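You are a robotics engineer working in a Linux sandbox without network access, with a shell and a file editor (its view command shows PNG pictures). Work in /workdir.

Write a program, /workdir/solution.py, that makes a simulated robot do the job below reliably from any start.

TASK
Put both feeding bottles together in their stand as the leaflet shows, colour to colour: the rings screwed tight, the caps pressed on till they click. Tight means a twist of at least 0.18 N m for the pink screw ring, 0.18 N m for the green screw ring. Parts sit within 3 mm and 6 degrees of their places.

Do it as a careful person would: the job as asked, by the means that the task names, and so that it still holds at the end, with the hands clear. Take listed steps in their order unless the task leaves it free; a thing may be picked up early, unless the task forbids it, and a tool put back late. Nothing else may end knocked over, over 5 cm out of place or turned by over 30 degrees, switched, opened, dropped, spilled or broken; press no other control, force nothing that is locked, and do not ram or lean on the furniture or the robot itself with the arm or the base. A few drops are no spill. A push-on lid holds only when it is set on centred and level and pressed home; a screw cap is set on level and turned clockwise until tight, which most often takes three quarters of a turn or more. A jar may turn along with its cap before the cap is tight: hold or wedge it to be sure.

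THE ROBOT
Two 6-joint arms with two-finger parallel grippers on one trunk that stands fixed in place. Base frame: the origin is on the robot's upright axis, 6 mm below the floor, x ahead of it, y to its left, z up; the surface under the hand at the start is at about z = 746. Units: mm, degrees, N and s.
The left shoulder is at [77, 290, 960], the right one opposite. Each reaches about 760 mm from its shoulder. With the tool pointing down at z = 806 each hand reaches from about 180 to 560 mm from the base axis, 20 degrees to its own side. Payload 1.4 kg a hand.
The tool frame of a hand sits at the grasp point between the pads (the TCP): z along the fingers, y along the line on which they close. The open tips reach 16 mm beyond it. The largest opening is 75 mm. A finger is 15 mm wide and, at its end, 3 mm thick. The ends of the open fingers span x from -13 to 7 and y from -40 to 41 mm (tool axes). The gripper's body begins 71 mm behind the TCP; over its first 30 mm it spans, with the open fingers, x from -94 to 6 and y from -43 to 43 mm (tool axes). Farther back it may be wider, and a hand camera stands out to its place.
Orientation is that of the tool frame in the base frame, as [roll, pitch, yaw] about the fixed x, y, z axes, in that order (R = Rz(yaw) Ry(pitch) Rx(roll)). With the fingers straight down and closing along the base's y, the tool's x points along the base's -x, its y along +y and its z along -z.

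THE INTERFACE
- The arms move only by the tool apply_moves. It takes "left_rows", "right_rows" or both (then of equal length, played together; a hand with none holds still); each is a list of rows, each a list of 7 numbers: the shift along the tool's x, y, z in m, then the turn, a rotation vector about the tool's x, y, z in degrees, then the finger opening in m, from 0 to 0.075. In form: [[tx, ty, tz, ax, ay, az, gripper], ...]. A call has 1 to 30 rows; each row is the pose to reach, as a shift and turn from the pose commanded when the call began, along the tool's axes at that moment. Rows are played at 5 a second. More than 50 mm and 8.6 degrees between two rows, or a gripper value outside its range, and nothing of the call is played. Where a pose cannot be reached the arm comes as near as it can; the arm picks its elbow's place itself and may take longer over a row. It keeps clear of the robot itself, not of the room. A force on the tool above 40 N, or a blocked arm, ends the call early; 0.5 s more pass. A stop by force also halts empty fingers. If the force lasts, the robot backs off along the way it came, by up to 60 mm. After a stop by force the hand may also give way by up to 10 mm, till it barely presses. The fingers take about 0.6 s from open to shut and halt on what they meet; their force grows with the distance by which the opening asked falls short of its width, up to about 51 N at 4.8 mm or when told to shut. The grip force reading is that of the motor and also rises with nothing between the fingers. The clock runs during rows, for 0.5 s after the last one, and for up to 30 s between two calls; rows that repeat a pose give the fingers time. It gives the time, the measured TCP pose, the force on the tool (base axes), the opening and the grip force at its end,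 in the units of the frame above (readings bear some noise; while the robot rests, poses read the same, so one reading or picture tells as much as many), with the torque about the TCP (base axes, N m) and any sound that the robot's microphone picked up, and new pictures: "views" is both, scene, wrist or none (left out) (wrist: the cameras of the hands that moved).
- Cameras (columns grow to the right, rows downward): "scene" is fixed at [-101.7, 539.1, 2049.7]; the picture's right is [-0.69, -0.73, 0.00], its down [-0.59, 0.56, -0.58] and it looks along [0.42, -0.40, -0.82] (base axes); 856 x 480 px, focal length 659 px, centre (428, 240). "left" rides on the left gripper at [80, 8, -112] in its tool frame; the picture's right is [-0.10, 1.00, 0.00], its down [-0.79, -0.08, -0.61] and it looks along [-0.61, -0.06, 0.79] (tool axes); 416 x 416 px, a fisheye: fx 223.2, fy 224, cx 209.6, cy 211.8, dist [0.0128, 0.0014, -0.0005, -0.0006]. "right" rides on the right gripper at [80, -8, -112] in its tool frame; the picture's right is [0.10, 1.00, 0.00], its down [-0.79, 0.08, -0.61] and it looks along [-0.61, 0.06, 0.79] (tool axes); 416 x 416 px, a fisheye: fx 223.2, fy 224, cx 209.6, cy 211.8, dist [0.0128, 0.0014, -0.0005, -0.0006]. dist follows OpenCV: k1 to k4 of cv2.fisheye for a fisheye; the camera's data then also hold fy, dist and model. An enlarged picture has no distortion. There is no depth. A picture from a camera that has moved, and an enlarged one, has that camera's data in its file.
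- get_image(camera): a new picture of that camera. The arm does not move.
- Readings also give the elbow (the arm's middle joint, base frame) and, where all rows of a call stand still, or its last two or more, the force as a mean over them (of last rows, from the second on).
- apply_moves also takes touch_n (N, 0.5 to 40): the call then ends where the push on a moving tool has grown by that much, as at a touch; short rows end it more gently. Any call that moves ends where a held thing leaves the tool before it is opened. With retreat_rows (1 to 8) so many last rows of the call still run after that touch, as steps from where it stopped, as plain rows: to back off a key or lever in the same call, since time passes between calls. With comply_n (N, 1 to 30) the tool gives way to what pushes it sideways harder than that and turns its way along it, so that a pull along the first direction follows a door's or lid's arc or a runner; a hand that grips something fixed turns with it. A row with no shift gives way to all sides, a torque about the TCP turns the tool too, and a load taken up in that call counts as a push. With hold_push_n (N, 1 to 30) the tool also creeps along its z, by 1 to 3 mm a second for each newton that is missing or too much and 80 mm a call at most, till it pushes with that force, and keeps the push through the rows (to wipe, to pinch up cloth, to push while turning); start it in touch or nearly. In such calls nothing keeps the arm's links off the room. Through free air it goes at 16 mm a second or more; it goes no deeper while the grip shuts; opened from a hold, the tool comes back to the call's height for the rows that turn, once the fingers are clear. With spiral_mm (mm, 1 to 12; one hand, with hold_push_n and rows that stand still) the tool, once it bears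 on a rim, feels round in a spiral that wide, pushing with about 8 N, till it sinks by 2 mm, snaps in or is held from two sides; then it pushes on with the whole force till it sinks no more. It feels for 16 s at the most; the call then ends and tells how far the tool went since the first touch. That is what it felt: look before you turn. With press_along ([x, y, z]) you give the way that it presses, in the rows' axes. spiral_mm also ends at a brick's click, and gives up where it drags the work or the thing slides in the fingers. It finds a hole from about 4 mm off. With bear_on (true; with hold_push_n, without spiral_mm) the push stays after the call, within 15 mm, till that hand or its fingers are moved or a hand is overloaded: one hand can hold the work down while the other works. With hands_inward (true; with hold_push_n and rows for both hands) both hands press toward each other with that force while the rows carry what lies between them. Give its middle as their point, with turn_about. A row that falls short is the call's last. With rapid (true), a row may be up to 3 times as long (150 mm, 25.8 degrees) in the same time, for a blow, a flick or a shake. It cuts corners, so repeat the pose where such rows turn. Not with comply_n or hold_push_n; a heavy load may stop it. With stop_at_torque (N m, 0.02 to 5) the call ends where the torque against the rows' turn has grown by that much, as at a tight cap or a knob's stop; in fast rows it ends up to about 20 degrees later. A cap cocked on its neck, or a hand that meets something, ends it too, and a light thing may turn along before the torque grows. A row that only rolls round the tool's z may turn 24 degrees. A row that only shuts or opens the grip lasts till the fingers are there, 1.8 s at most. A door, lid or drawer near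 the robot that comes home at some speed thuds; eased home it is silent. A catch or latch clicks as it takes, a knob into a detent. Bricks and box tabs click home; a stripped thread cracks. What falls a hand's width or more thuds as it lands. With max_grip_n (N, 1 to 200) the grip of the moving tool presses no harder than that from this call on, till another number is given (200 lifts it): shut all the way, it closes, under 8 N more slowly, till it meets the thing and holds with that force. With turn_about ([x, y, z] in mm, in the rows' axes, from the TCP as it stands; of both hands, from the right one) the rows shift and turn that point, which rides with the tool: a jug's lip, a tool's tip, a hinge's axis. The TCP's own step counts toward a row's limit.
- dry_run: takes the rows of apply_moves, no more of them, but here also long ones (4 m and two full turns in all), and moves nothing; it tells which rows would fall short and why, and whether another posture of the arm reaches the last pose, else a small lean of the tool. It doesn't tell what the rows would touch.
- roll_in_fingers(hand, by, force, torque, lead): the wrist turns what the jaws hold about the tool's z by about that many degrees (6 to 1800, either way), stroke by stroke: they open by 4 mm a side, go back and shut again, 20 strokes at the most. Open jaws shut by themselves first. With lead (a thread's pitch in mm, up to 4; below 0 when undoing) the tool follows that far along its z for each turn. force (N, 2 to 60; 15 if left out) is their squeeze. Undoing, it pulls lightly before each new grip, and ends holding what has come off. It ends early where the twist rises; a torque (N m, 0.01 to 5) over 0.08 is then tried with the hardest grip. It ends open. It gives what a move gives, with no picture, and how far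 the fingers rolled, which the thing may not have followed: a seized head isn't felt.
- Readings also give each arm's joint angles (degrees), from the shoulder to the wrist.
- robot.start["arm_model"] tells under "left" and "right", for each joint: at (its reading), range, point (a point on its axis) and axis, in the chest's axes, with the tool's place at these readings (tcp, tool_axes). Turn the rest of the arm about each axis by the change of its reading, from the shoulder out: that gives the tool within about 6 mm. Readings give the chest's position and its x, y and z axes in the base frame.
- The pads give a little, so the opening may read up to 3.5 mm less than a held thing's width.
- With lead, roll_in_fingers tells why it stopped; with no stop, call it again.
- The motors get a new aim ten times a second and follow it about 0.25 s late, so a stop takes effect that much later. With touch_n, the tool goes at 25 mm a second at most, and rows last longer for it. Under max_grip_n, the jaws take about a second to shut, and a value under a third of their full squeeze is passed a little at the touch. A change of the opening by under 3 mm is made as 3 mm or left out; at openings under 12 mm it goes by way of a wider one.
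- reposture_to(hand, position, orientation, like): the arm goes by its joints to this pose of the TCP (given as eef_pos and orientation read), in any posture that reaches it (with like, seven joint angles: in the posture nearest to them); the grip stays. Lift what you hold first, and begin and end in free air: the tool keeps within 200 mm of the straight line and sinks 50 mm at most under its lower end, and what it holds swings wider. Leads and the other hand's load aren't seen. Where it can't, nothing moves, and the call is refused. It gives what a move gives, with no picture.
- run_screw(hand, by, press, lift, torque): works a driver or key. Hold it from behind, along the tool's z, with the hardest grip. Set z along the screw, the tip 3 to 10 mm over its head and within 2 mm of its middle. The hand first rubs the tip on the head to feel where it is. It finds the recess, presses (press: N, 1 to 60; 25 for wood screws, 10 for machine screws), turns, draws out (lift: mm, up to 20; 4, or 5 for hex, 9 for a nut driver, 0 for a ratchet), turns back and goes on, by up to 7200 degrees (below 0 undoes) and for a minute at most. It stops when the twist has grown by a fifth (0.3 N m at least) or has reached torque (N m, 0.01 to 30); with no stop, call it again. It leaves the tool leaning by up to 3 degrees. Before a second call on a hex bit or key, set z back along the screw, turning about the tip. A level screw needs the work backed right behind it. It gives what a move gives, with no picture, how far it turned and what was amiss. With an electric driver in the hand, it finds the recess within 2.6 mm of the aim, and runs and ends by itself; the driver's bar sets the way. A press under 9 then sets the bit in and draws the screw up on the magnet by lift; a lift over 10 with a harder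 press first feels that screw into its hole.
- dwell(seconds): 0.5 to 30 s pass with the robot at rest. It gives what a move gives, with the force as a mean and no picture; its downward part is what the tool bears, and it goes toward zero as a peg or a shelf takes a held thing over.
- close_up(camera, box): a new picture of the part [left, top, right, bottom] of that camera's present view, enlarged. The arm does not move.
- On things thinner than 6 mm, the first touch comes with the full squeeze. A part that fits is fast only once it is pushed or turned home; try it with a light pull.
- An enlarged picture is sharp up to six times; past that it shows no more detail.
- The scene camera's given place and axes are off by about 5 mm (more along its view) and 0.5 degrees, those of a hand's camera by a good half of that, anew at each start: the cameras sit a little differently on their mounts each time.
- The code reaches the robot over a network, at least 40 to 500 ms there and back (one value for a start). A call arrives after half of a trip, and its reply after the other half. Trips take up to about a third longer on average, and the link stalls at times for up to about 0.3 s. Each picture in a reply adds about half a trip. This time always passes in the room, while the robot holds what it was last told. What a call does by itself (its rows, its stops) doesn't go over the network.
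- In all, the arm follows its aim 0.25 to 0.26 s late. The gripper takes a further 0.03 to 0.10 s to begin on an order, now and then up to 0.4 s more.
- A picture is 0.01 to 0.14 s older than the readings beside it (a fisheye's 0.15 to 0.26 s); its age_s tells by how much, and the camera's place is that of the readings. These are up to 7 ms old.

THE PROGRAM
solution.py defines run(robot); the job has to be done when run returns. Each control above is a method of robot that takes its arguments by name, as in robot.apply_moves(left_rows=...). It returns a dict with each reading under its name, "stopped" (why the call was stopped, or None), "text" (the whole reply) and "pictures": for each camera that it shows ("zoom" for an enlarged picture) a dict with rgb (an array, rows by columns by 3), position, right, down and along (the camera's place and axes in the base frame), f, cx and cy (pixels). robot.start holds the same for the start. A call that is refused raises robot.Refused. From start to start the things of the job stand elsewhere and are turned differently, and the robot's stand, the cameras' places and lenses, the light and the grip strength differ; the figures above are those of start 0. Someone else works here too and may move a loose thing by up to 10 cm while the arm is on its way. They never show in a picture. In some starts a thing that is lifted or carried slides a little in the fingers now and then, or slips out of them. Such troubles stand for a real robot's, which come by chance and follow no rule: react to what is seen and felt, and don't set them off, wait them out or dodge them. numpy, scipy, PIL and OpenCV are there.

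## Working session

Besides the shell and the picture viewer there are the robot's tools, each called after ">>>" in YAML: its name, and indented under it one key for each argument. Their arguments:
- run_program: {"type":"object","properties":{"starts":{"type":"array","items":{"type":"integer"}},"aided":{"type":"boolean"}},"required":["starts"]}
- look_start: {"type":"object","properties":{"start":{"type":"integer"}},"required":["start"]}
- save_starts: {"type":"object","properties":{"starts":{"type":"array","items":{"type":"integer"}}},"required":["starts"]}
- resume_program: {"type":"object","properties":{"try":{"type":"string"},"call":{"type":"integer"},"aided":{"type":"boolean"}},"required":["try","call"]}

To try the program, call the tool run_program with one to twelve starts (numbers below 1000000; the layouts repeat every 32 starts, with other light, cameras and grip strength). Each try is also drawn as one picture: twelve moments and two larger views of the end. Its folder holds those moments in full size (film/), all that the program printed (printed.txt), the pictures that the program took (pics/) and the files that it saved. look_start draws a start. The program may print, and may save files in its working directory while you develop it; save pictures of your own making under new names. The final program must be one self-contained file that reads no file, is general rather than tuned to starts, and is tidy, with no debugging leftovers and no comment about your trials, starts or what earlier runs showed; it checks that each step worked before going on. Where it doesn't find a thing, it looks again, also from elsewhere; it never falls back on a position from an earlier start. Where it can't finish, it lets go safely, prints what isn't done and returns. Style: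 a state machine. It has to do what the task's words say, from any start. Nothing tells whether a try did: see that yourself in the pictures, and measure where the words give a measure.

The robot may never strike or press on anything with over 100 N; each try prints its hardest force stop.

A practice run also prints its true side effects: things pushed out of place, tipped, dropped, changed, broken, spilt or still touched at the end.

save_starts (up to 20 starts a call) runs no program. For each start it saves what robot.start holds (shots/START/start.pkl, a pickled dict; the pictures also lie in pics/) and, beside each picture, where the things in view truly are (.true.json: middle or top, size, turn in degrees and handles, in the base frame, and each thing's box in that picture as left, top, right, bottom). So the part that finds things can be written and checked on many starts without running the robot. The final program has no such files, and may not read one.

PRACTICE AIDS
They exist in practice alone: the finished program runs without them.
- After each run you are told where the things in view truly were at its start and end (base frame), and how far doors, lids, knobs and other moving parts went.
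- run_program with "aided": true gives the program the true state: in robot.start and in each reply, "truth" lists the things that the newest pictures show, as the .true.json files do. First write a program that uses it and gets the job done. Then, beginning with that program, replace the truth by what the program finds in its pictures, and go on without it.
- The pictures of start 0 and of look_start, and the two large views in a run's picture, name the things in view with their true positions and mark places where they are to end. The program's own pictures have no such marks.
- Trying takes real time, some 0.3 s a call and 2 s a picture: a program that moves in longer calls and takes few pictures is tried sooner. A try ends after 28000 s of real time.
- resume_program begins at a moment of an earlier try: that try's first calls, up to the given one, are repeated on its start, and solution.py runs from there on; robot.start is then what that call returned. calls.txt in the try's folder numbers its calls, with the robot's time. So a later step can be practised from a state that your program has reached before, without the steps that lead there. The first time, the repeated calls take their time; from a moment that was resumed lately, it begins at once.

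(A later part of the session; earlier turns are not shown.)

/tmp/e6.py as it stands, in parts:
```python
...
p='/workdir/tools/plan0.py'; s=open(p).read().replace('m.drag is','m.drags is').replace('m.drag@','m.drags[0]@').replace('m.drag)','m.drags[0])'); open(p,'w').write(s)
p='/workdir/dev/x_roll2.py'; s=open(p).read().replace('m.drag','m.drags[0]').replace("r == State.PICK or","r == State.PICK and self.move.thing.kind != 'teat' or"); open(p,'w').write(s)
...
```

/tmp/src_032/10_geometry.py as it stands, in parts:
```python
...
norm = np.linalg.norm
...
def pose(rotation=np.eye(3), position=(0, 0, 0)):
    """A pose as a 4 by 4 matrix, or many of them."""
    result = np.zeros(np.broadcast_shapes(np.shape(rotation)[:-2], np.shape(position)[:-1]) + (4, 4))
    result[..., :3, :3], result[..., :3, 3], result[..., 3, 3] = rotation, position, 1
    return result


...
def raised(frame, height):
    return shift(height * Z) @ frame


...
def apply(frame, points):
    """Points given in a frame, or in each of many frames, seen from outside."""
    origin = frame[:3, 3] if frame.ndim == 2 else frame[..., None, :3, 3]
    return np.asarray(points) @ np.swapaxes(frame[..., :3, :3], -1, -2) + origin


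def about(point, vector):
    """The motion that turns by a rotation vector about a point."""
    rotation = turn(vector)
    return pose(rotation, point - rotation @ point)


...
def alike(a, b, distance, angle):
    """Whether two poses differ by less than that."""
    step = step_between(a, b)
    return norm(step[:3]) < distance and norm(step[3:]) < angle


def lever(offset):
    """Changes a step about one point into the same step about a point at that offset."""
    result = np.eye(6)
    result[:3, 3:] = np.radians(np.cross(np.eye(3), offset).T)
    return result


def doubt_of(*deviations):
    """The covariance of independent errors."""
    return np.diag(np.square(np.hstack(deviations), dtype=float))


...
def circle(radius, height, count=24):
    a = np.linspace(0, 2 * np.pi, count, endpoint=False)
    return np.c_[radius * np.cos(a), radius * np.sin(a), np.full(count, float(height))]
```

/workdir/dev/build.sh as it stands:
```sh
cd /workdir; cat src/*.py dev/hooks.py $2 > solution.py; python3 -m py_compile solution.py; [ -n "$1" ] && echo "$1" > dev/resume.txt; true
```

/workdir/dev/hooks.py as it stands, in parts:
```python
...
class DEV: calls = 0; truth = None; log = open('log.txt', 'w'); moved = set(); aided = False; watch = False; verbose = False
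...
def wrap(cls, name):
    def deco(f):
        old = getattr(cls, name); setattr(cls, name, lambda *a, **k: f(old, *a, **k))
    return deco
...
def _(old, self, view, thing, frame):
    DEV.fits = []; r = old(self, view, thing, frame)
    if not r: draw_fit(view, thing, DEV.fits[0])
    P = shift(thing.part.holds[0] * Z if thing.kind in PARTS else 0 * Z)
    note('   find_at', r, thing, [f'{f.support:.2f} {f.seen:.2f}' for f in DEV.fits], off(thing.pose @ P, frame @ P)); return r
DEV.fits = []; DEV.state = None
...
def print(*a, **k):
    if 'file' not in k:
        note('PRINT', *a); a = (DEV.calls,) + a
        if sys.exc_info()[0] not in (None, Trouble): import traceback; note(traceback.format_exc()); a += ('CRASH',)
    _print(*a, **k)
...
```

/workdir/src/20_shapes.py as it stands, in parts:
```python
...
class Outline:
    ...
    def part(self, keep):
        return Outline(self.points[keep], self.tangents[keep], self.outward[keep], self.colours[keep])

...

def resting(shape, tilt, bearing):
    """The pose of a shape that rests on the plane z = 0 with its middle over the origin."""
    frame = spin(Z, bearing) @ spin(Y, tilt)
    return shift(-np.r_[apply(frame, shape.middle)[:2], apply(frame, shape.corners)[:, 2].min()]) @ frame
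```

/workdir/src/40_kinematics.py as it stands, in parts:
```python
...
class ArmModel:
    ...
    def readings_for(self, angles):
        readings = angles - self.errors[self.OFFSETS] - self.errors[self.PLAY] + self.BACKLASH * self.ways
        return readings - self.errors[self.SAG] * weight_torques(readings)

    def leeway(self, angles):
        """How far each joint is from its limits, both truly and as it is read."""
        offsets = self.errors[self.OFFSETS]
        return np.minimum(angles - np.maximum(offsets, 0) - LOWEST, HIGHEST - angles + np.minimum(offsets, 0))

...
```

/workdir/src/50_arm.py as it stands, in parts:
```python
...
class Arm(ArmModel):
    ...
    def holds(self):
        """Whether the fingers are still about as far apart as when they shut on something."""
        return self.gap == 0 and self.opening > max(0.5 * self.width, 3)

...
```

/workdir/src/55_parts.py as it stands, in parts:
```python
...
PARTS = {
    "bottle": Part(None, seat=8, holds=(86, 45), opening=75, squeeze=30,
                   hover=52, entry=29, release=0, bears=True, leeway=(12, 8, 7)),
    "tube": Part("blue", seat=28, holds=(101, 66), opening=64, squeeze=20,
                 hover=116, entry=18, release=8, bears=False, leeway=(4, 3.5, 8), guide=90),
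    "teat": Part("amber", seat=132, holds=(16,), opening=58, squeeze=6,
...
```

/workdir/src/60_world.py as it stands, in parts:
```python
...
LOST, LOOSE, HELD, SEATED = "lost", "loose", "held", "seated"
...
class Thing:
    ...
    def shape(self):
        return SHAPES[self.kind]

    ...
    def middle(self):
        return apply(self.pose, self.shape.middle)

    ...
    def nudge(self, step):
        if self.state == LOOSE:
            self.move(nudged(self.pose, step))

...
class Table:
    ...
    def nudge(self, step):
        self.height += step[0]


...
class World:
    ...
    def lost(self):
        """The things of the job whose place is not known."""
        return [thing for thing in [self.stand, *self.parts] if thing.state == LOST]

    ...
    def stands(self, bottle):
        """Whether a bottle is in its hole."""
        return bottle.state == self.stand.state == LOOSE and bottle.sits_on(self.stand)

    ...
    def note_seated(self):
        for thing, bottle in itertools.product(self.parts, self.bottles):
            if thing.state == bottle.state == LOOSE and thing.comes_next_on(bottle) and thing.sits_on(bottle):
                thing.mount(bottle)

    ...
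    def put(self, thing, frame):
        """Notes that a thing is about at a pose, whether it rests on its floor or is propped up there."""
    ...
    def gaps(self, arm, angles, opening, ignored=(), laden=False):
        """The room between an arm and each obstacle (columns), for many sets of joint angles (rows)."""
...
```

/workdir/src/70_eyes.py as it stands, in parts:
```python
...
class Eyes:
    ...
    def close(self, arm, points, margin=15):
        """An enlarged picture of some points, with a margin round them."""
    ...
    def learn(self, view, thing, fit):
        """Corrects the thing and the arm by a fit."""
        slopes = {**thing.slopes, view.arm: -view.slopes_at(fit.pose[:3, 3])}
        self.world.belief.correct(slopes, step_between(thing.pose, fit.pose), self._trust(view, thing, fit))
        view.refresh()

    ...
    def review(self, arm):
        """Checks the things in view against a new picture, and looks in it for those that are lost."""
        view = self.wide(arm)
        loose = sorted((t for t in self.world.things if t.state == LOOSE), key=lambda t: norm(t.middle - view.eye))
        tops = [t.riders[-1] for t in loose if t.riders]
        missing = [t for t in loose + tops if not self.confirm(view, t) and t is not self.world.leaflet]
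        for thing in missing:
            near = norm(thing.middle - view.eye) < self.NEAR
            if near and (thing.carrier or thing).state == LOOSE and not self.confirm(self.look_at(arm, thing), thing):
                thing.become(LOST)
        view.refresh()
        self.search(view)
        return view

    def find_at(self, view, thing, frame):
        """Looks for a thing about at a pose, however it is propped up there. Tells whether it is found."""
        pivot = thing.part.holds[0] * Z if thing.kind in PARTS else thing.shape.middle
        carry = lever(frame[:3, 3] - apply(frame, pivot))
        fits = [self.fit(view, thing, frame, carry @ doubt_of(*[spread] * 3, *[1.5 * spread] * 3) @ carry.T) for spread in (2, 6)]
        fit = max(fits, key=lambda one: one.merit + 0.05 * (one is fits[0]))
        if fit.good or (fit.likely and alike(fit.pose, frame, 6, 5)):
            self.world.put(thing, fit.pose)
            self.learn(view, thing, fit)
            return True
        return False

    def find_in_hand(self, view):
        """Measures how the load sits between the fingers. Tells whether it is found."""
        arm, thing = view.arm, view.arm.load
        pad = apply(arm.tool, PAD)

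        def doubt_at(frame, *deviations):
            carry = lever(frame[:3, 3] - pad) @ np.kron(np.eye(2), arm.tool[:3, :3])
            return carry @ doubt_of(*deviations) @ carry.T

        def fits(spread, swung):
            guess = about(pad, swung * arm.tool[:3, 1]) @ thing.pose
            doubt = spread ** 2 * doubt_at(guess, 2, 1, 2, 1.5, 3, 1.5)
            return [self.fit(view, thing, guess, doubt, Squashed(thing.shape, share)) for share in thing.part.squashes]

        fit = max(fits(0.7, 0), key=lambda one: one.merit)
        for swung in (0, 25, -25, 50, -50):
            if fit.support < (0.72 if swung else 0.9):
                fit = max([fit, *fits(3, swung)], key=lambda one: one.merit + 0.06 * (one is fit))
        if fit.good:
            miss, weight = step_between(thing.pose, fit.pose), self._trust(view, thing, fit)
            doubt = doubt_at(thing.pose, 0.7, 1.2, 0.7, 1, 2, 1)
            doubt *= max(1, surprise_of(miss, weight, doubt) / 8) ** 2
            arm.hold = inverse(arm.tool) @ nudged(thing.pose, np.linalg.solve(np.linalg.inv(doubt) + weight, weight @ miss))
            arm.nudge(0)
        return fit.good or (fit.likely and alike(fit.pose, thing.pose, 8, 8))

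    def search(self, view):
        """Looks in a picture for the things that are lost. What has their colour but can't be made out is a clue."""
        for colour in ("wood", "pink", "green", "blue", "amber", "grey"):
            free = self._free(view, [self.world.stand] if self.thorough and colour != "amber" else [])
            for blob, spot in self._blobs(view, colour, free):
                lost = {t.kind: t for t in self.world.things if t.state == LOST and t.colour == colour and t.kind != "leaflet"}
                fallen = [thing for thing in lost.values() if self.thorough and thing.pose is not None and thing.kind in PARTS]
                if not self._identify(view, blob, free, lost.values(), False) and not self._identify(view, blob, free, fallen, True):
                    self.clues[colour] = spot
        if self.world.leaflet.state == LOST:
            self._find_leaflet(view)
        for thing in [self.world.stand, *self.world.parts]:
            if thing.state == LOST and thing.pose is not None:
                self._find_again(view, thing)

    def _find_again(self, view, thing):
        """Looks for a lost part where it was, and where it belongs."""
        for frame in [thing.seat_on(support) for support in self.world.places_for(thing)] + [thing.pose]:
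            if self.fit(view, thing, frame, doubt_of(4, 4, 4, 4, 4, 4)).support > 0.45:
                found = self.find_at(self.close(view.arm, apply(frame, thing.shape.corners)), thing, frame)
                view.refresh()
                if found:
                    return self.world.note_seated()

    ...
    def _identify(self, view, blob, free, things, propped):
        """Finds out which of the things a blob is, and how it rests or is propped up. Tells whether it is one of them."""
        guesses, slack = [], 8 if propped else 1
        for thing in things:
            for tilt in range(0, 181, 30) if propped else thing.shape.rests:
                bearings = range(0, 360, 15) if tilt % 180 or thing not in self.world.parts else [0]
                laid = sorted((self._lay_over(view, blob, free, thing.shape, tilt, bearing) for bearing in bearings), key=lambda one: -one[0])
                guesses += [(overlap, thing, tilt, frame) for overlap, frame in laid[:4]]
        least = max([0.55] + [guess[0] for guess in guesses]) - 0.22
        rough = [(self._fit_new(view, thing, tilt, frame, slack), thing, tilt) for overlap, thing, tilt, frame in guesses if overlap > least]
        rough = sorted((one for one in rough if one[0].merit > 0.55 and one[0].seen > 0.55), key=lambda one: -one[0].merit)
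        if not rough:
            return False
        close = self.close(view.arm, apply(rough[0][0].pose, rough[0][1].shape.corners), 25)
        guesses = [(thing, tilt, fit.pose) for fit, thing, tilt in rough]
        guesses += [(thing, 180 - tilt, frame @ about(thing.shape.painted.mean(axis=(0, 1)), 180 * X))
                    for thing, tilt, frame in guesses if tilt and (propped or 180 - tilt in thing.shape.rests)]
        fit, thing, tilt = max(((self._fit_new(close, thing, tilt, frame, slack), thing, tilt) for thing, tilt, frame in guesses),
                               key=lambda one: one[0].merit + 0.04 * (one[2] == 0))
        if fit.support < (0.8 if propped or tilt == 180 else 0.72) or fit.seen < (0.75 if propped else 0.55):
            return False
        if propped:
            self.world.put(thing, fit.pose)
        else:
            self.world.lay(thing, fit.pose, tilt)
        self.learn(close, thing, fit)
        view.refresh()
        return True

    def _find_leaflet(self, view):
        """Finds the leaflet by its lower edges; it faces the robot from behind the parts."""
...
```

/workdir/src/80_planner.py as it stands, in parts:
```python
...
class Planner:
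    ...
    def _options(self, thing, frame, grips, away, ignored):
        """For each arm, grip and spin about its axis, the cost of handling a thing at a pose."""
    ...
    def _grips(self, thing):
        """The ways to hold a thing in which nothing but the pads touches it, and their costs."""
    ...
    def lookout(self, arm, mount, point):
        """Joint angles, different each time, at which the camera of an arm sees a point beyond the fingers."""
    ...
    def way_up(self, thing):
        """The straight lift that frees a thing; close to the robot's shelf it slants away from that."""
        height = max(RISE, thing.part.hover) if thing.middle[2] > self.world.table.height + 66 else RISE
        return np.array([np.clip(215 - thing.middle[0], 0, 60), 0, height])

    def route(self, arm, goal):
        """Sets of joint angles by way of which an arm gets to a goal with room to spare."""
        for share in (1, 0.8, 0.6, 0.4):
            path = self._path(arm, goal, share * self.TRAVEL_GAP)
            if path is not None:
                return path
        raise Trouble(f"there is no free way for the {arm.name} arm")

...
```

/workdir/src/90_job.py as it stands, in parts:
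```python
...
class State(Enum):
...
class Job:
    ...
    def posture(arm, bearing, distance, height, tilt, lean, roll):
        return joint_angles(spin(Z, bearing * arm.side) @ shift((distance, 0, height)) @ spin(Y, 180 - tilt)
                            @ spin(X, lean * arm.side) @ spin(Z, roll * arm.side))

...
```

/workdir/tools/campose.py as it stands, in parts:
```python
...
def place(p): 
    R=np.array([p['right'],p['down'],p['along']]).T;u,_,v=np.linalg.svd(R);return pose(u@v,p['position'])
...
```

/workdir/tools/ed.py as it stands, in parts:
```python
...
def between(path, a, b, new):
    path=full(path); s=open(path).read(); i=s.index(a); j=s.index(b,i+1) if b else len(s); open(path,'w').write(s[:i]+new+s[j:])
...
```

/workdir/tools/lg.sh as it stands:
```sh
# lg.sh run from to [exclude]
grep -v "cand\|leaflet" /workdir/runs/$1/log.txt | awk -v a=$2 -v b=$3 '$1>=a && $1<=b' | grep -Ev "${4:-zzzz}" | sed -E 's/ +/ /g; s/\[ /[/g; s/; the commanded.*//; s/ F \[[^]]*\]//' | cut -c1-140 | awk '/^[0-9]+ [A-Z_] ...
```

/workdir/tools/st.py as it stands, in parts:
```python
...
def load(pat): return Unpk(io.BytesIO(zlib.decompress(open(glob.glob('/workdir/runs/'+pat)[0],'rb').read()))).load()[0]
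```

View /workdir/view/a.png

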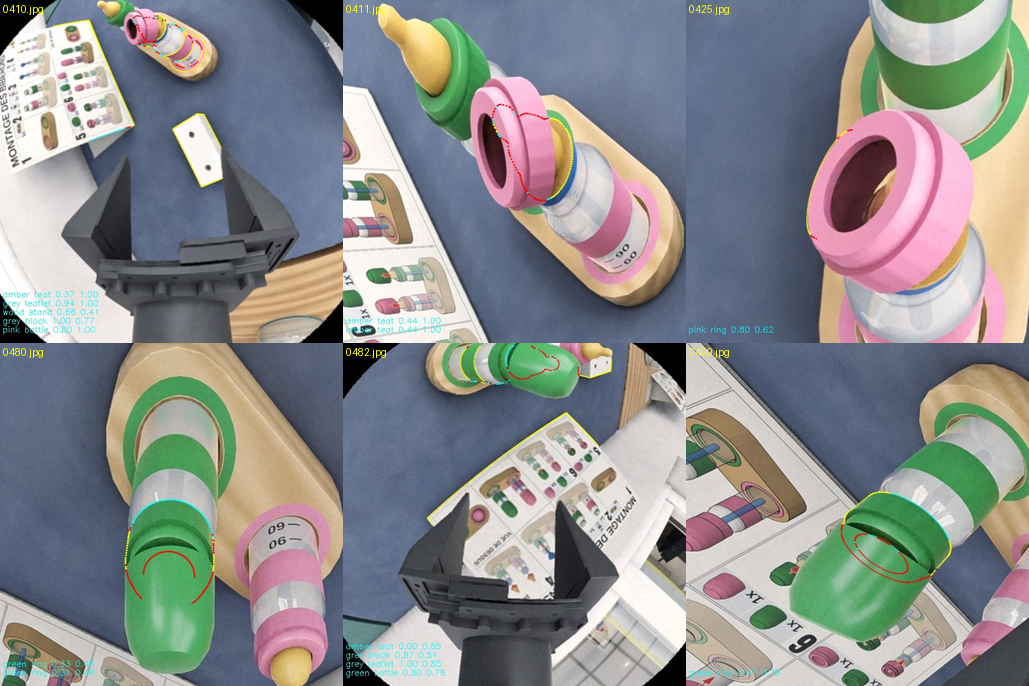

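```bash
cd /workdir && grep -n "def circle" -A4 src/*.py; grep -n "painted" src/20*.py | head; python3 - <<'E'
import sys;sys.path.insert(0,'tools');from ed import *
between(70,'    def find_at(self','    def find_in_hand','''    def _fit_about(self, view, thing, frame, spreads):
        """The best fit about at a pose; in a thorough search, a part may also be perched there askew or end for end."""
        def fit_from(guess, spread):
            carry = lever(guess[:3, 3] - apply(guess, pivot))
            return self.fit(view, thing, guess, carry @ doubt_of(*[spread] * 3, *[1.5 * spread] * 3) @ carry.T)

        pivot = thing.part.holds[0] * Z if thing.kind in PARTS else thing.shape.middle
        fits = [fit_from(frame, spread) for spread in spreads]
        if self.thorough and thing.kind in PARTS:
            fits += [fit_from(raised(frame @ about(pivot, tilt), rise), 6) for tilt in circle(28, 0, 6) for rise in (5, 25)]
            fits.append(fit_from(end_for_end(thing.shape, max(fits, key=lambda one: one.merit).pose), 2))
        return max(fits, key=lambda one: one.merit + 0.05 * (one is fits[0] and not self.thorough))

    def find_at(self, view, thing, frame):
        """Looks for a thing about at a pose, however it is propped up there. Tells whether it is found."""
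        fit = self._fit_about(view, thing, frame, (2, 6))
        if fit.good or (fit.likely and alike(fit.pose, frame, 6, 5)):
            self.world.put(thing, fit.pose)
            self.learn(view, thing, fit)
            return True
        return False

''')
sub(70,'''            if self.fit(view, thing, frame, doubt_of(4, 4, 4, 4, 4, 4)).support > 0.45:
                found = self.find_at(self.close(view.arm, apply(frame, thing.shape.corners)), thing, frame)
''','''            if self._fit_about(view, thing, frame, (3.5,)).support > 0.45:
                found = self.find_at(self.close(view.arm, apply(frame, thing.shape.corners), 25), thing, frame)
''')
sub(70,'''(thing, 180 - tilt, frame @ about(thing.shape.painted.mean(axis=(0, 1)), 180 * X))''','''(thing, 180 - tilt, end_for_end(thing.shape, frame))''')
sub(20,'''def resting(shape, tilt, bearing):''','''def end_for_end(shape, frame):
    """The pose of a shape that is turned over, with its colour in the same place."""
    return frame @ about(shape.painted.mean(axis=(0, 1)), 180 * X)


def resting(shape, tilt, bearing):''')
sub(70,'''        tops = [t.riders[-1] for t in loose if t.riders]
''','''        tops = [t.riders[-1] for t in loose if t.riders and not self.world.lost()]  # a lost part may hide them
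''')
sub(70,'''        if self.world.leaflet.state == LOST:
            self._find_leaflet(view)
        for thing in [self.world.stand, *self.world.parts]:
            if thing.state == LOST and thing.pose is not None:
                self._find_again(view, thing)
''','''        if self.world.leaflet.state == LOST:
            self._find_leaflet(view)
        for thing in self.world.lost():
            if thing.pose is not None:
                self._find_again(view, thing)
''')
E
ls runs/047_start33/st | grep -E "^040[0-9]" | tr '\n' ' '; ls runs/047_start6/st | grep -E "^047[0-9]" | tr '\n' ' ';  ls runs/047_start126/st | grep -E "^01[01][0-9]" | tr '\n' ' '
cat > dev/x_stop.py <<'E'
DEV.first = None
@wrap(Job, 'choose')
def _(old, self):
    self.world.note_seated(); n = sum(t.state == SEATED or (t.kind == 'bottle' and self.world.stands(t)) for t in self.world.parts)
    DEV.first = DEV.first or (n, DEV.calls)
    return State.DONE if n > DEV.first[0] or DEV.calls > DEV.first[1] + 130 else old(self)
E
bash dev/build.sh 047_start33/st/0408_SEARCH dev/x_stop.py
```

```text
src/10_geometry.py:118:def circle(radius, height, count=24):
src/10_geometry.py-119-    a = np.linspace(0, 2 * np.pi, count, endpoint=False)
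src/10_geometry.py-120-    return np.c_[radius * np.cos(a), radius * np.sin(a), np.full(count, float(height))]
src/10_geometry.py-121-
src/10_geometry.py-122-
38:        self.painted = self.pieces[np.array(self.faces) == PAINT]
132:        self.pieces = self.painted = self.corners[None]
0400_RECOVER 0401_RELEASE 0404_CHECK 0408_CHOOSE 0408_SEARCH 0470_LIFT 0471_CARRY 0474_RECOVER 0475_RELEASE 0478_CHECK 0100_RELEASE 0102_CHECK 0105_CHOOSE 0105_SEARCH 0109_CHOOSE 0109_SEARCH 0111_CHOOSE 0111_SEARCH 0113_CHOOSE 0113_SEARCH 0115_CHOOSE 0115_SEARCH 0117_CHOOSE 0117_SEARCH 0119_CHOOSE 0119_SEARCH 
```

>>> resume_program:
  try: "047_start33"
  call: 408
  aided: true

```text
start 33: the program ran to its end; ended at 1016 s after 36 calls; force stops 0; side effects: none; picture: runs/048_start33/film.png
truly, at the start (base frame, mm): beech bottle stand middle [435.0, 130.0, 761.0], turned -70.0 degrees; pink feeding bottle middle [419.0, -58.0, 806.0], turned -161.0 degrees; blue vent tube middle [538.0, 275.0, 755.0], turned 96.0 degrees; amber teat middle [247.0, -226.0, 763.0], turned 158.0 degrees; green feeding bottle middle [283.0, -70.0, 806.0], turned 133.0 degrees; blue vent tube middle [239.0, 142.0, 755.0], turned 13.0 degrees; amber teat middle [561.0, 198.0, 763.0], turned -104.0 degrees; pink screw ring middle [306.0, 311.0, 754.0], turned 42.0 degrees; pink teat cap middle [395.0, -143.0, 768.0], turned -79.0 degrees; green screw ring middle [265.0, -366.0, 754.0], turned 110.0 degrees; green teat cap middle [460.0, -356.0, 768.0], turned -33.0 degrees; white draining block middle [485.0, 349.0, 761.0], turned -89.0 degrees
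truly, at the end (base frame, mm): beech bottle stand middle [433.0, 129.0, 761.0], turned -70.0 degrees; pink feeding bottle middle [416.0, 179.0, 814.0], turned 166.0 degrees; blue vent tube middle [415.0, 180.0, 835.0], turned 90.0 degrees; amber teat middle [450.0, 82.0, 902.0], turned 83.0 degrees; green feeding bottle middle [451.0, 82.0, 814.0], turned 31.0 degrees; blue vent tube middle [450.0, 82.0, 835.0], turned -40.0 degrees; amber teat middle [416.0, 179.0, 903.0], turned -107.0 degrees; pink screw ring middle [416.0, 179.0, 880.0], turned 76.0 degrees; pink teat cap middle [395.0, -143.0, 768.0], turned -79.0 degrees; green screw ring middle [451.0, 82.0, 876.0], turned -87.0 degrees; green teat cap middle [460.0, -356.0, 768.0], turned -33.0 degrees; white draining block middle [485.0, 349.0, 761.0], turned -89.0 degrees; leaflet middle [710.0, 10.0, 875.0], turned -91.0 degrees
```

```bash
cd /workdir && bash tools/lg.sh 048_start33 408 470 'miss wood|settle|line|cand' | cut -c1-190 | head -16; bash dev/build.sh 047_start6/st/0478_CHECK dev/x_stop.py
```

```text
SEARCH CHOOSE SEARCH CHOOSE SEARCH 418 saw l pink ring 1.00 1.00 s0 [423.8 179.5 905.9] err [0.8 0.5 -1.1] tilt 36/36
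418 find_at True pink ring ['0.02 0.51', '0.16 0.78', '0.28 0.83', '0.28 0.84', '0.13 0.75', '0.23 0.95', '0.23 0.88', '0.23 1.00', '0.68 1.
CHOOSE 418 PICK left pink ring to pink bottle cost 8 alpha 45 h 12 [-15. 23. 2. -35. -4. 17.] 
422 saw l pink ring 1.00 0.82 s0 [423.3 179.4 906.2] err [0.3 0.4 -0.8] tilt 36/36
424 saw l pink ring 1.00 1.00 s0 [423.3 179.4 906.1] err [0.3 0.4 -0.9] tilt 36/36
427 shut 48.0
LIFT CARRY 431 in hand True pink ring 0.94 0.57 0 [-0.5 -0.3 -0.1 0.1 -0.5 -0.1] err [0.6 0.5 -1.9] tilt 1/0
ALIGN 433 saw l pink bottle 0.92 1.00 s4 [417.4 178.1 812.6] err [0.4 0.1 -1.4] tilt 0/0
433 in hand True pink ring 1.00 0.56 0 [-0.3 0.3 -0.2 0. 0. -0. ] err [0.8 0.4 -1.2] tilt 0/1
LOWER SCREW 440 follow [-2.5 -0. -3.3 0.7 0.3 -0.7] lead [-0.2 3.3 0.2 -0.1 5.4 -0.5] W [-8.1 -0.9 7.3 -2.2 0.3 1. ]
RELEASE CHECK 444 saw l pink bottle 0.88 1.00 s3 [414.5 178.5 812.6] err [-1.5 -0.5 -1.4] tilt 0/0
444 saw l pink ring 0.96 0.51 s0 [414.9 179. 879.9] err [-1.1 0. -0.1] tilt 1/0
444 find_at True pink ring ['0.96 0.51', '0.96 0.51'] [0.4 0.7 5.3 -1. 0.2 -0.2]
CHOOSE 444 left [-0.35 -0.1 0.07 2.68 0.99 2.09 0. 0.04 0.02 0.55 0.63 0. -1.72 -1.04 2.66 0.14 0.03 0.02 -0.6 0.48 0.29 -0.01 -0.76 0. ]
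444 right [0.32 -0.16 0.04 -0.04 -1.22 3.09 0. 0.05 0.01 0.61 1.08 0. 0.4 -1.48 1.97 0.01 -0.02 0.01 -0.64 -0.49 0.12 -0.1 -0.93 0. ]
444 table 741.7
```

>>> resume_program:
  try: "047_start6"
  call: 478
  aided: true

```text
start 6: the program ran to its end; ended at 1036 s after 34 calls; force stops 0; side effects: none; picture: runs/049_start6/film.png
truly, at the start (base frame, mm): beech bottle stand middle [457.0, 45.0, 757.0], turned -84.0 degrees; pink feeding bottle middle [564.0, -69.0, 802.0], turned 176.0 degrees; blue vent tube middle [282.0, 118.0, 752.0], turned 47.0 degrees; amber teat middle [586.0, 36.0, 759.0], turned -54.0 degrees; green feeding bottle middle [596.0, 152.0, 802.0], turned 150.0 degrees; blue vent tube middle [415.0, 264.0, 752.0], turned -59.0 degrees; amber teat middle [575.0, 239.0, 759.0], turned -13.0 degrees; pink screw ring middle [388.0, 416.0, 751.0], turned -119.0 degrees; pink teat cap middle [537.0, -363.0, 764.0], turned 11.0 degrees; green screw ring middle [369.0, -72.0, 751.0], turned -121.0 degrees; green teat cap middle [528.0, -223.0, 764.0], turned 35.0 degrees; white draining block middle [505.0, 362.0, 757.0], turned -84.0 degrees
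truly, at the end (base frame, mm): beech bottle stand middle [456.0, 45.0, 757.0], turned -85.0 degrees; pink feeding bottle middle [450.0, 97.0, 810.0], turned -32.0 degrees; blue vent tube middle [460.0, -8.0, 831.0], turned 176.0 degrees; amber teat middle [461.0, -8.0, 899.0], turned -80.0 degrees; green feeding bottle middle [461.0, -8.0, 810.0], turned 85.0 degrees; blue vent tube middle [451.0, 96.0, 831.0], turned 163.0 degrees; pink screw ring middle [450.0, 97.0, 873.0], turned -113.0 degrees; pink teat cap middle [450.0, 97.0, 903.0], turned 87.0 degrees; green screw ring middle [461.0, -8.0, 873.0], turned 40.0 degrees; green teat cap middle [469.0, 2.0, 904.0], turned 87.0 degrees; white draining block middle [505.0, 362.0, 757.0], turned -84.0 degrees; leaflet middle [762.0, 58.0, 872.0], turned -82.0 degrees
```

```bash
cd /workdir && sed -i "s/\[f'{f.support:.2f} {f.seen:.2f}' for f in DEV.fits\]/[f'{f.support:.2f} {f.seen:.2f}' for f in DEV.fits[:2]]/" dev/hooks.py; bash tools/lg.sh 049_start6 478 490 'miss wood|settle|line|cand' | cut -c1-130 | head -8; ls runs/049_start6/st | tail -2; tail -2 runs/049_start6/calls.txt | cut -c1-80; bash dev/build.sh 049_start6/st/0512_CHOOSE dev/x_stop.py
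```

```text
CHECK 480 saw r green cap 0.95 0.71 s0 [467.9 0.7 903.1] err [-1.1 -1.3 -0.9] tilt 19/21
480 find_at True green cap ['0.88 0.71', '0.95 0.71'] [6.6 7.2 1.8 -14.1 13.4 4.9]
CHOOSE 480 PICK right pink cap to pink bottle cost 3 alpha 40 h 19 [0. 45. 11. -83. -29. -43.] 
483 saw r pink cap 1.00 1.00 s0 [538.1 -362.7 763.7] err [1.1 0.3 -0.3] tilt 0/0
485 saw r pink cap 0.96 1.00 s4 [537.9 -363.2 763.7] err [0.9 -0.2 -0.3] tilt 0/0
489 shut 48.3
LIFT CARRY 
0511_CHECK
0512_CHOOSE
511 1035.7 s apply_moves
512 1036.0 s close_up
```

>>> resume_program:
  try: "049_start6"
  call: 512
  aided: true

```text
start 6: the program ran to its end; ended at 1077 s after 27 calls; force stops 0; side effects: none; picture: runs/050_start6/film.png
truly, at the start (base frame, mm): beech bottle stand middle [457.0, 45.0, 757.0], turned -84.0 degrees; pink feeding bottle middle [564.0, -69.0, 802.0], turned 176.0 degrees; blue vent tube middle [282.0, 118.0, 752.0], turned 47.0 degrees; amber teat middle [586.0, 36.0, 759.0], turned -54.0 degrees; green feeding bottle middle [596.0, 152.0, 802.0], turned 150.0 degrees; blue vent tube middle [415.0, 264.0, 752.0], turned -59.0 degrees; amber teat middle [575.0, 239.0, 759.0], turned -13.0 degrees; pink screw ring middle [388.0, 416.0, 751.0], turned -119.0 degrees; pink teat cap middle [537.0, -363.0, 764.0], turned 11.0 degrees; green screw ring middle [369.0, -72.0, 751.0], turned -121.0 degrees; green teat cap middle [528.0, -223.0, 764.0], turned 35.0 degrees; white draining block middle [505.0, 362.0, 757.0], turned -84.0 degrees
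truly, at the end (base frame, mm): beech bottle stand middle [456.0, 45.0, 757.0], turned -85.0 degrees; pink feeding bottle middle [450.0, 97.0, 810.0], turned -32.0 degrees; blue vent tube middle [460.0, -8.0, 831.0], turned 176.0 degrees; green feeding bottle middle [460.0, -8.0, 810.0], turned 85.0 degrees; blue vent tube middle [451.0, 96.0, 831.0], turned 163.0 degrees; pink screw ring middle [450.0, 97.0, 873.0], turned -113.0 degrees; pink teat cap middle [450.0, 97.0, 903.0], turned 87.0 degrees; green screw ring middle [460.0, -8.0, 873.0], turned 41.0 degrees; green teat cap middle [460.0, -8.0, 903.0], turned 100.0 degrees; leaflet middle [762.0, 58.0, 872.0], turned -82.0 degrees; white draining block middle [505.0, 362.0, 757.0], turned -84.0 degrees
```

```bash
cd /workdir && export OMP_NUM_THREADS=1 OPENBLAS_NUM_THREADS=1 && cat tools/st.py; grep -l "no way was found" runs/0[345]*/log.txt | tr '\n' ' '; cat > /tmp/t.py <<'E'
import sys;sys.path.insert(0,'/workdir/tools');from st import *
def t(path,kind):
    j=load(path);w=j.world;p=j.planner
    for th in w.parts:
        if th.kind==kind and th.state==LOOSE:
            print(path,th.middle,th.pose[:3,2],w.stand.middle)
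            g=p._grips(th)[0];o=th.part.opening
            for op in (o,o-14,30):
                th.part.opening=op
                fam=[x for b in w.bottles for x in b.family]
                print(op,[round(p._options(th,th.pose,g,p.way_up(th),ig).min(),1) for ig in ([],w.bottles[0].family,w.bottles[1].family,fam,fam+[w.stand])])
            th.part.opening=o
t('047_start41/st/0163_CHOOSE','tube');t('047_start111/st/0214_CHOOSE','teat')
E
python3 /tmp/t.py
```

```text
import sys,glob,zlib,io,pickle;sys.path.insert(0,'/workdir/tools');import lib;S=lib.load();from sol import *
import sol
np.set_printoptions(suppress=True,precision=1,linewidth=200)
class Unpk(pickle.Unpickler):
    def persistent_load(s,p): return None if p[0]=='robot' else getattr(sol,p[1]) if p[0]=='cls' else np.zeros(p[1],np.float32)
def load(pat): return Unpk(io.BytesIO(zlib.decompress(open(glob.glob('/workdir/runs/'+pat)[0],'rb').read()))).load()[0]
runs/032_start13/log.txt runs/032_start2/log.txt runs/032_start21/log.txt runs/041_start66/log.txt runs/041_start90/log.txt runs/044_start64/log.txt runs/047_start111/log.txt runs/047_start33/log.txt runs/047_start41/log.txt 
```

```bash
cd /workdir && export OMP_NUM_THREADS=1 OPENBLAS_NUM_THREADS=1 && sed -i "s/th.kind==kind and th.state==LOOSE/th.kind==kind and th.state in (LOOSE,LOST)/" /tmp/t.py; grep -h "no way was found" runs/041_start66/log.txt runs/044_start64/log.txt; python3 /tmp/t.py; bash tools/lg.sh 047_start111 208 222 'miss wood|settle|line|cand' | cut -c1-150; bash tools/lg.sh 044_start64 140 160 'miss wood|settle|line|cand' | cut -c1-150
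```

```text
116 PRINT choose: no way was found to handle a tube
148 PRINT choose: no way was found to handle a tube
047_start41/st/0163_CHOOSE [ 572.3 -110.8  747.3] [ 0.1 -1.   0.1] [ 509.4 -126.5  752.8]
64 [np.float64(inf), np.float64(inf), np.float64(inf), np.float64(inf), np.float64(4.4)]
50 [np.float64(inf), np.float64(inf), np.float64(inf), np.float64(inf), np.float64(7.0)]
30 [np.float64(inf), np.float64(inf), np.float64(inf), np.float64(inf), np.float64(5.6)]
047_start111/st/0214_CHOOSE [349.  169.5 745.1] [ 0.1 -0.9 -0.3] [427.  101.3 752. ]
58 [np.float64(inf), np.float64(inf), np.float64(inf), np.float64(inf), np.float64(1.0)]
44 [np.float64(inf), np.float64(inf), np.float64(inf), np.float64(inf), np.float64(3.6)]
30 [np.float64(inf), np.float64(inf), np.float64(inf), np.float64(inf), np.float64(inf)]
208 PRINT carry: DROP amber teat 4/11 [359.8 106.8 896.8]
RECOVER RELEASE CHECK 214 FOUND amber teat 110.4
214 saw r amber teat 0.99 1.00 s1 [349. 169.5 745.1] err [-1. 0.5 1.1] tilt 110/111
CHOOSE 214 LOST amber teat
214 PRINT choose: no way was found to handle a teat
RECOVER CHOOSE SEARCH 218 FOUND amber teat 110.4
218 saw l amber teat 1.00 1.00 s1 [349.4 169.2 744.9] err [-0.6 0.2 0.9] tilt 110/111
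CHOOSE ROLL 
LOWER RELEASE CHECK 148 saw l green bottle 0.95 1.00 s1 [544.8 -32.8 808.4] err [-0.2 -0.8 -0.6] tilt 0/0
148 saw l blue tube 0.78 1.00 s0 [545. -31.4 829.7] err [-0. -0.4 -0.3] tilt 0/0
148 find_at True blue tube ['0.78 1.00', '0.75 1.00'] [0.2 1.4 0.3 -0. 0.1 0. ]
CHOOSE 148 LOST blue tube
148 PRINT choose: no way was found to handle a tube
RECOVER CHOOSE SEARCH 151 FOUND blue tube 82.3
151 saw l blue tube 0.98 1.00 s2 [770.9 309.4 750.4] err [-0.1 1.4 0.4] tilt 82/82
CHOOSE ROLL 156 LOST blue tube
CHOOSE SEARCH 159 FOUND blue tube 82.3
159 saw l blue tube 0.99 1.00 s2 [764. 316.6 750.3] err [-2. 2.6 0.3] tilt 82/82
CHOOSE ROLL 
```

```bash
cd /workdir && bash dev/build.sh 047_start126/st/0113_SEARCH dev/x_stop.py; sed -i 's/n > DEV.first\[0\] or/n > DEV.first[0] + 1 or/' solution.py
```

```text
(no output)
```

>>> resume_program:
  try: "047_start126"
  call: 113
  aided: true

```text
start 126: the program ran to its end; ended at 493 s after 118 calls; force stops 0; side effects: none; picture: runs/051_start126/film.png
truly, at the start (base frame, mm): beech bottle stand middle [331.0, 84.0, 752.0], turned 124.0 degrees; pink feeding bottle middle [319.0, -144.0, 797.0], turned -8.0 degrees; blue vent tube middle [253.0, 277.0, 747.0], turned 158.0 degrees; amber teat middle [354.0, -355.0, 754.0], turned 147.0 degrees; green feeding bottle middle [508.0, 56.0, 797.0], turned 26.0 degrees; blue vent tube middle [387.0, 251.0, 746.0], turned -140.0 degrees; amber teat middle [538.0, 137.0, 754.0], turned -138.0 degrees; pink screw ring middle [541.0, -49.0, 746.0], turned 170.0 degrees; pink teat cap middle [490.0, -154.0, 759.0], turned -71.0 degrees; green screw ring middle [410.0, -140.0, 746.0], turned -112.0 degrees; green teat cap middle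 [532.0, -251.0, 759.0], turned 117.0 degrees; white draining block middle [500.0, 314.0, 752.0], turned -91.0 degrees; leaflet middle [727.0, 50.0, 867.0], turned -98.0 degrees
truly, at the end (base frame, mm): beech bottle stand middle [330.0, 84.0, 752.0], turned 124.0 degrees; pink feeding bottle middle [360.0, 41.0, 805.0], turned -97.0 degrees; blue vent tube middle [253.0, 277.0, 747.0], turned 158.0 degrees; amber teat middle [354.0, -355.0, 754.0], turned 147.0 degrees; green feeding bottle middle [303.0, 127.0, 805.0], turned -70.0 degrees; blue vent tube middle [387.0, 251.0, 746.0], turned -140.0 degrees; amber teat middle [538.0, 137.0, 754.0], turned -137.0 degrees; pink screw ring middle [541.0, -49.0, 746.0], turned 170.0 degrees; pink teat cap middle [490.0, -154.0, 759.0], turned -71.0 degrees; green screw ring middle [410.0, -140.0, 746.0], turned -112.0 degrees; green teat cap middle [532.0, -251.0, 759.0], turned 117.0 degrees; white draining block middle [500.0, 314.0, 752.0], turned -91.0 degrees; leaflet middle [727.0, 50.0, 867.0], turned -98.0 degrees
177 pick: the green bottle is no longer in front of the fingers
```

```bash
cd /workdir && export OMP_NUM_THREADS=1 OPENBLAS_NUM_THREADS=1 && ls runs/047_start33/st | grep -E "^04(1[5-9]|20)" | tr '\n' ' ';  ls runs/047_start21/st | grep -E "^01(8[5-9]|9[0-5])" | tr '\n' ' '; cat > /tmp/t.py <<'E'
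import sys;sys.path.insert(0,'/workdir/tools');from st import *
def t(path):
    j=load(path);w=j.world;p=j.planner
    def go(arm,q):
        if norm(q-arm.angles)<=4: return
        print(arm.name,arm.angles,q,w.gaps(arm,np.array([arm.angles,q]),75).min(axis=1),arm.leeway(q))
        try: print(len(p.route(arm,q)))
        except Trouble as e:
            g=w.gaps(arm,np.linspace(arm.angles,q,15),75);print(e,g.min(axis=1),g.argmin(axis=1))
        arm.readings=arm.readings_for(q);arm.nudge(0)
    j.go=go;j.eyes.review=lambda a:0
    j.search()
for a in sys.argv[1:]: t(a)
E
python3 /tmp/t.py '047_start33/st/041[89]_SEARCH' '047_start21/st/018[78]_SEARCH' '047_start21/st/019[45]_SEARCH'
```

```text
0420_CHOOSE 0420_RECOVER 0420_SEARCH 0186_CHOOSE 0186_SEARCH 0188_CHOOSE 0188_RECOVER 0188_SEARCH 0192_CHOOSE 0192_SEARCH 0195_CHOOSE 0195_RECOVER 0195_SEARCH Traceback (most recent call last):
  File "/tmp/t.py", line 13, in <module>
    for a in sys.argv[1:]: t(a)
                           ~^^^
  File "/tmp/t.py", line 3, in t
    j=load(path);w=j.world;p=j.planner
  File "/workdir/tools/st.py", line 6, in load
    def load(pat): return Unpk(io.BytesIO(zlib.decompress(open(glob.glob('/workdir/runs/'+pat)[0],'rb').read()))).load()[0]
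                                                               ~~~~~~~~~~~~~~~~~~~~~~~~~~~~~~~^^^
IndexError: list index out of range
```

```bash
cd /workdir && export OMP_NUM_THREADS=1 OPENBLAS_NUM_THREADS=1 && cat > /tmp/t.py <<'E'
import sys;sys.path.insert(0,'/workdir/tools');from st import *
def t(path):
    j=load(path);w=j.world;p=j.planner;arm=w.arms[0];n=0
    print(arm.angles,w.gaps(arm,arm.angles[None],75).min(axis=1))
    for i in range(14):
        q=p.lookout(arm,j.eyes.lenses[arm].mount,np.r_[w.stand.middle[:2]+p.random.normal(0,60,2),w.table.height]) if i else j.posture(arm,*j.PARKED)
        try: p.route(arm,q)
        except Trouble as e:
            g=w.gaps(arm,np.linspace(arm.angles,q,12),75);print(i,q,arm.leeway(q),g.min(axis=1),g.argmin(axis=1))
for a in sys.argv[1:]: t(a)
E
python3 /tmp/t.py '047_start33/st/0420_SEARCH' '047_start21/st/0188_SEARCH' '047_start21/st/0195_SEARCH'
```

```text
[-77.9  12.8  21.7 -26.3  36.3 -84.9] [45.]
[-65.6  -4.   28.6 -36.3   7.8  68.5] [45.]
3 [  9.9   7.4  23.2 -34.2 -24.6  14.9] [130.1  91.3  58.2  29.3  60.4 101.1] [ 45.   45.   45.   20.7   6.7  -6.5 -17.2 -10.  -16.8  -8.    8.4  37.5] [2 2 2 9 9 9 9 9 9 9 9 9]
[-41.4   3.8  27.9 -12.2   2.8 -58.9] [41.7]
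```

```bash
cd /workdir && sed -i '/^Job.MOST_SETBACKS = 4/d' dev/hooks.py && bash dev/build.sh && df -h . | tail -1 && du -sh runs
```

```text
/dev/vda        252G   11G   71G  14% /
8.9G	runs
```

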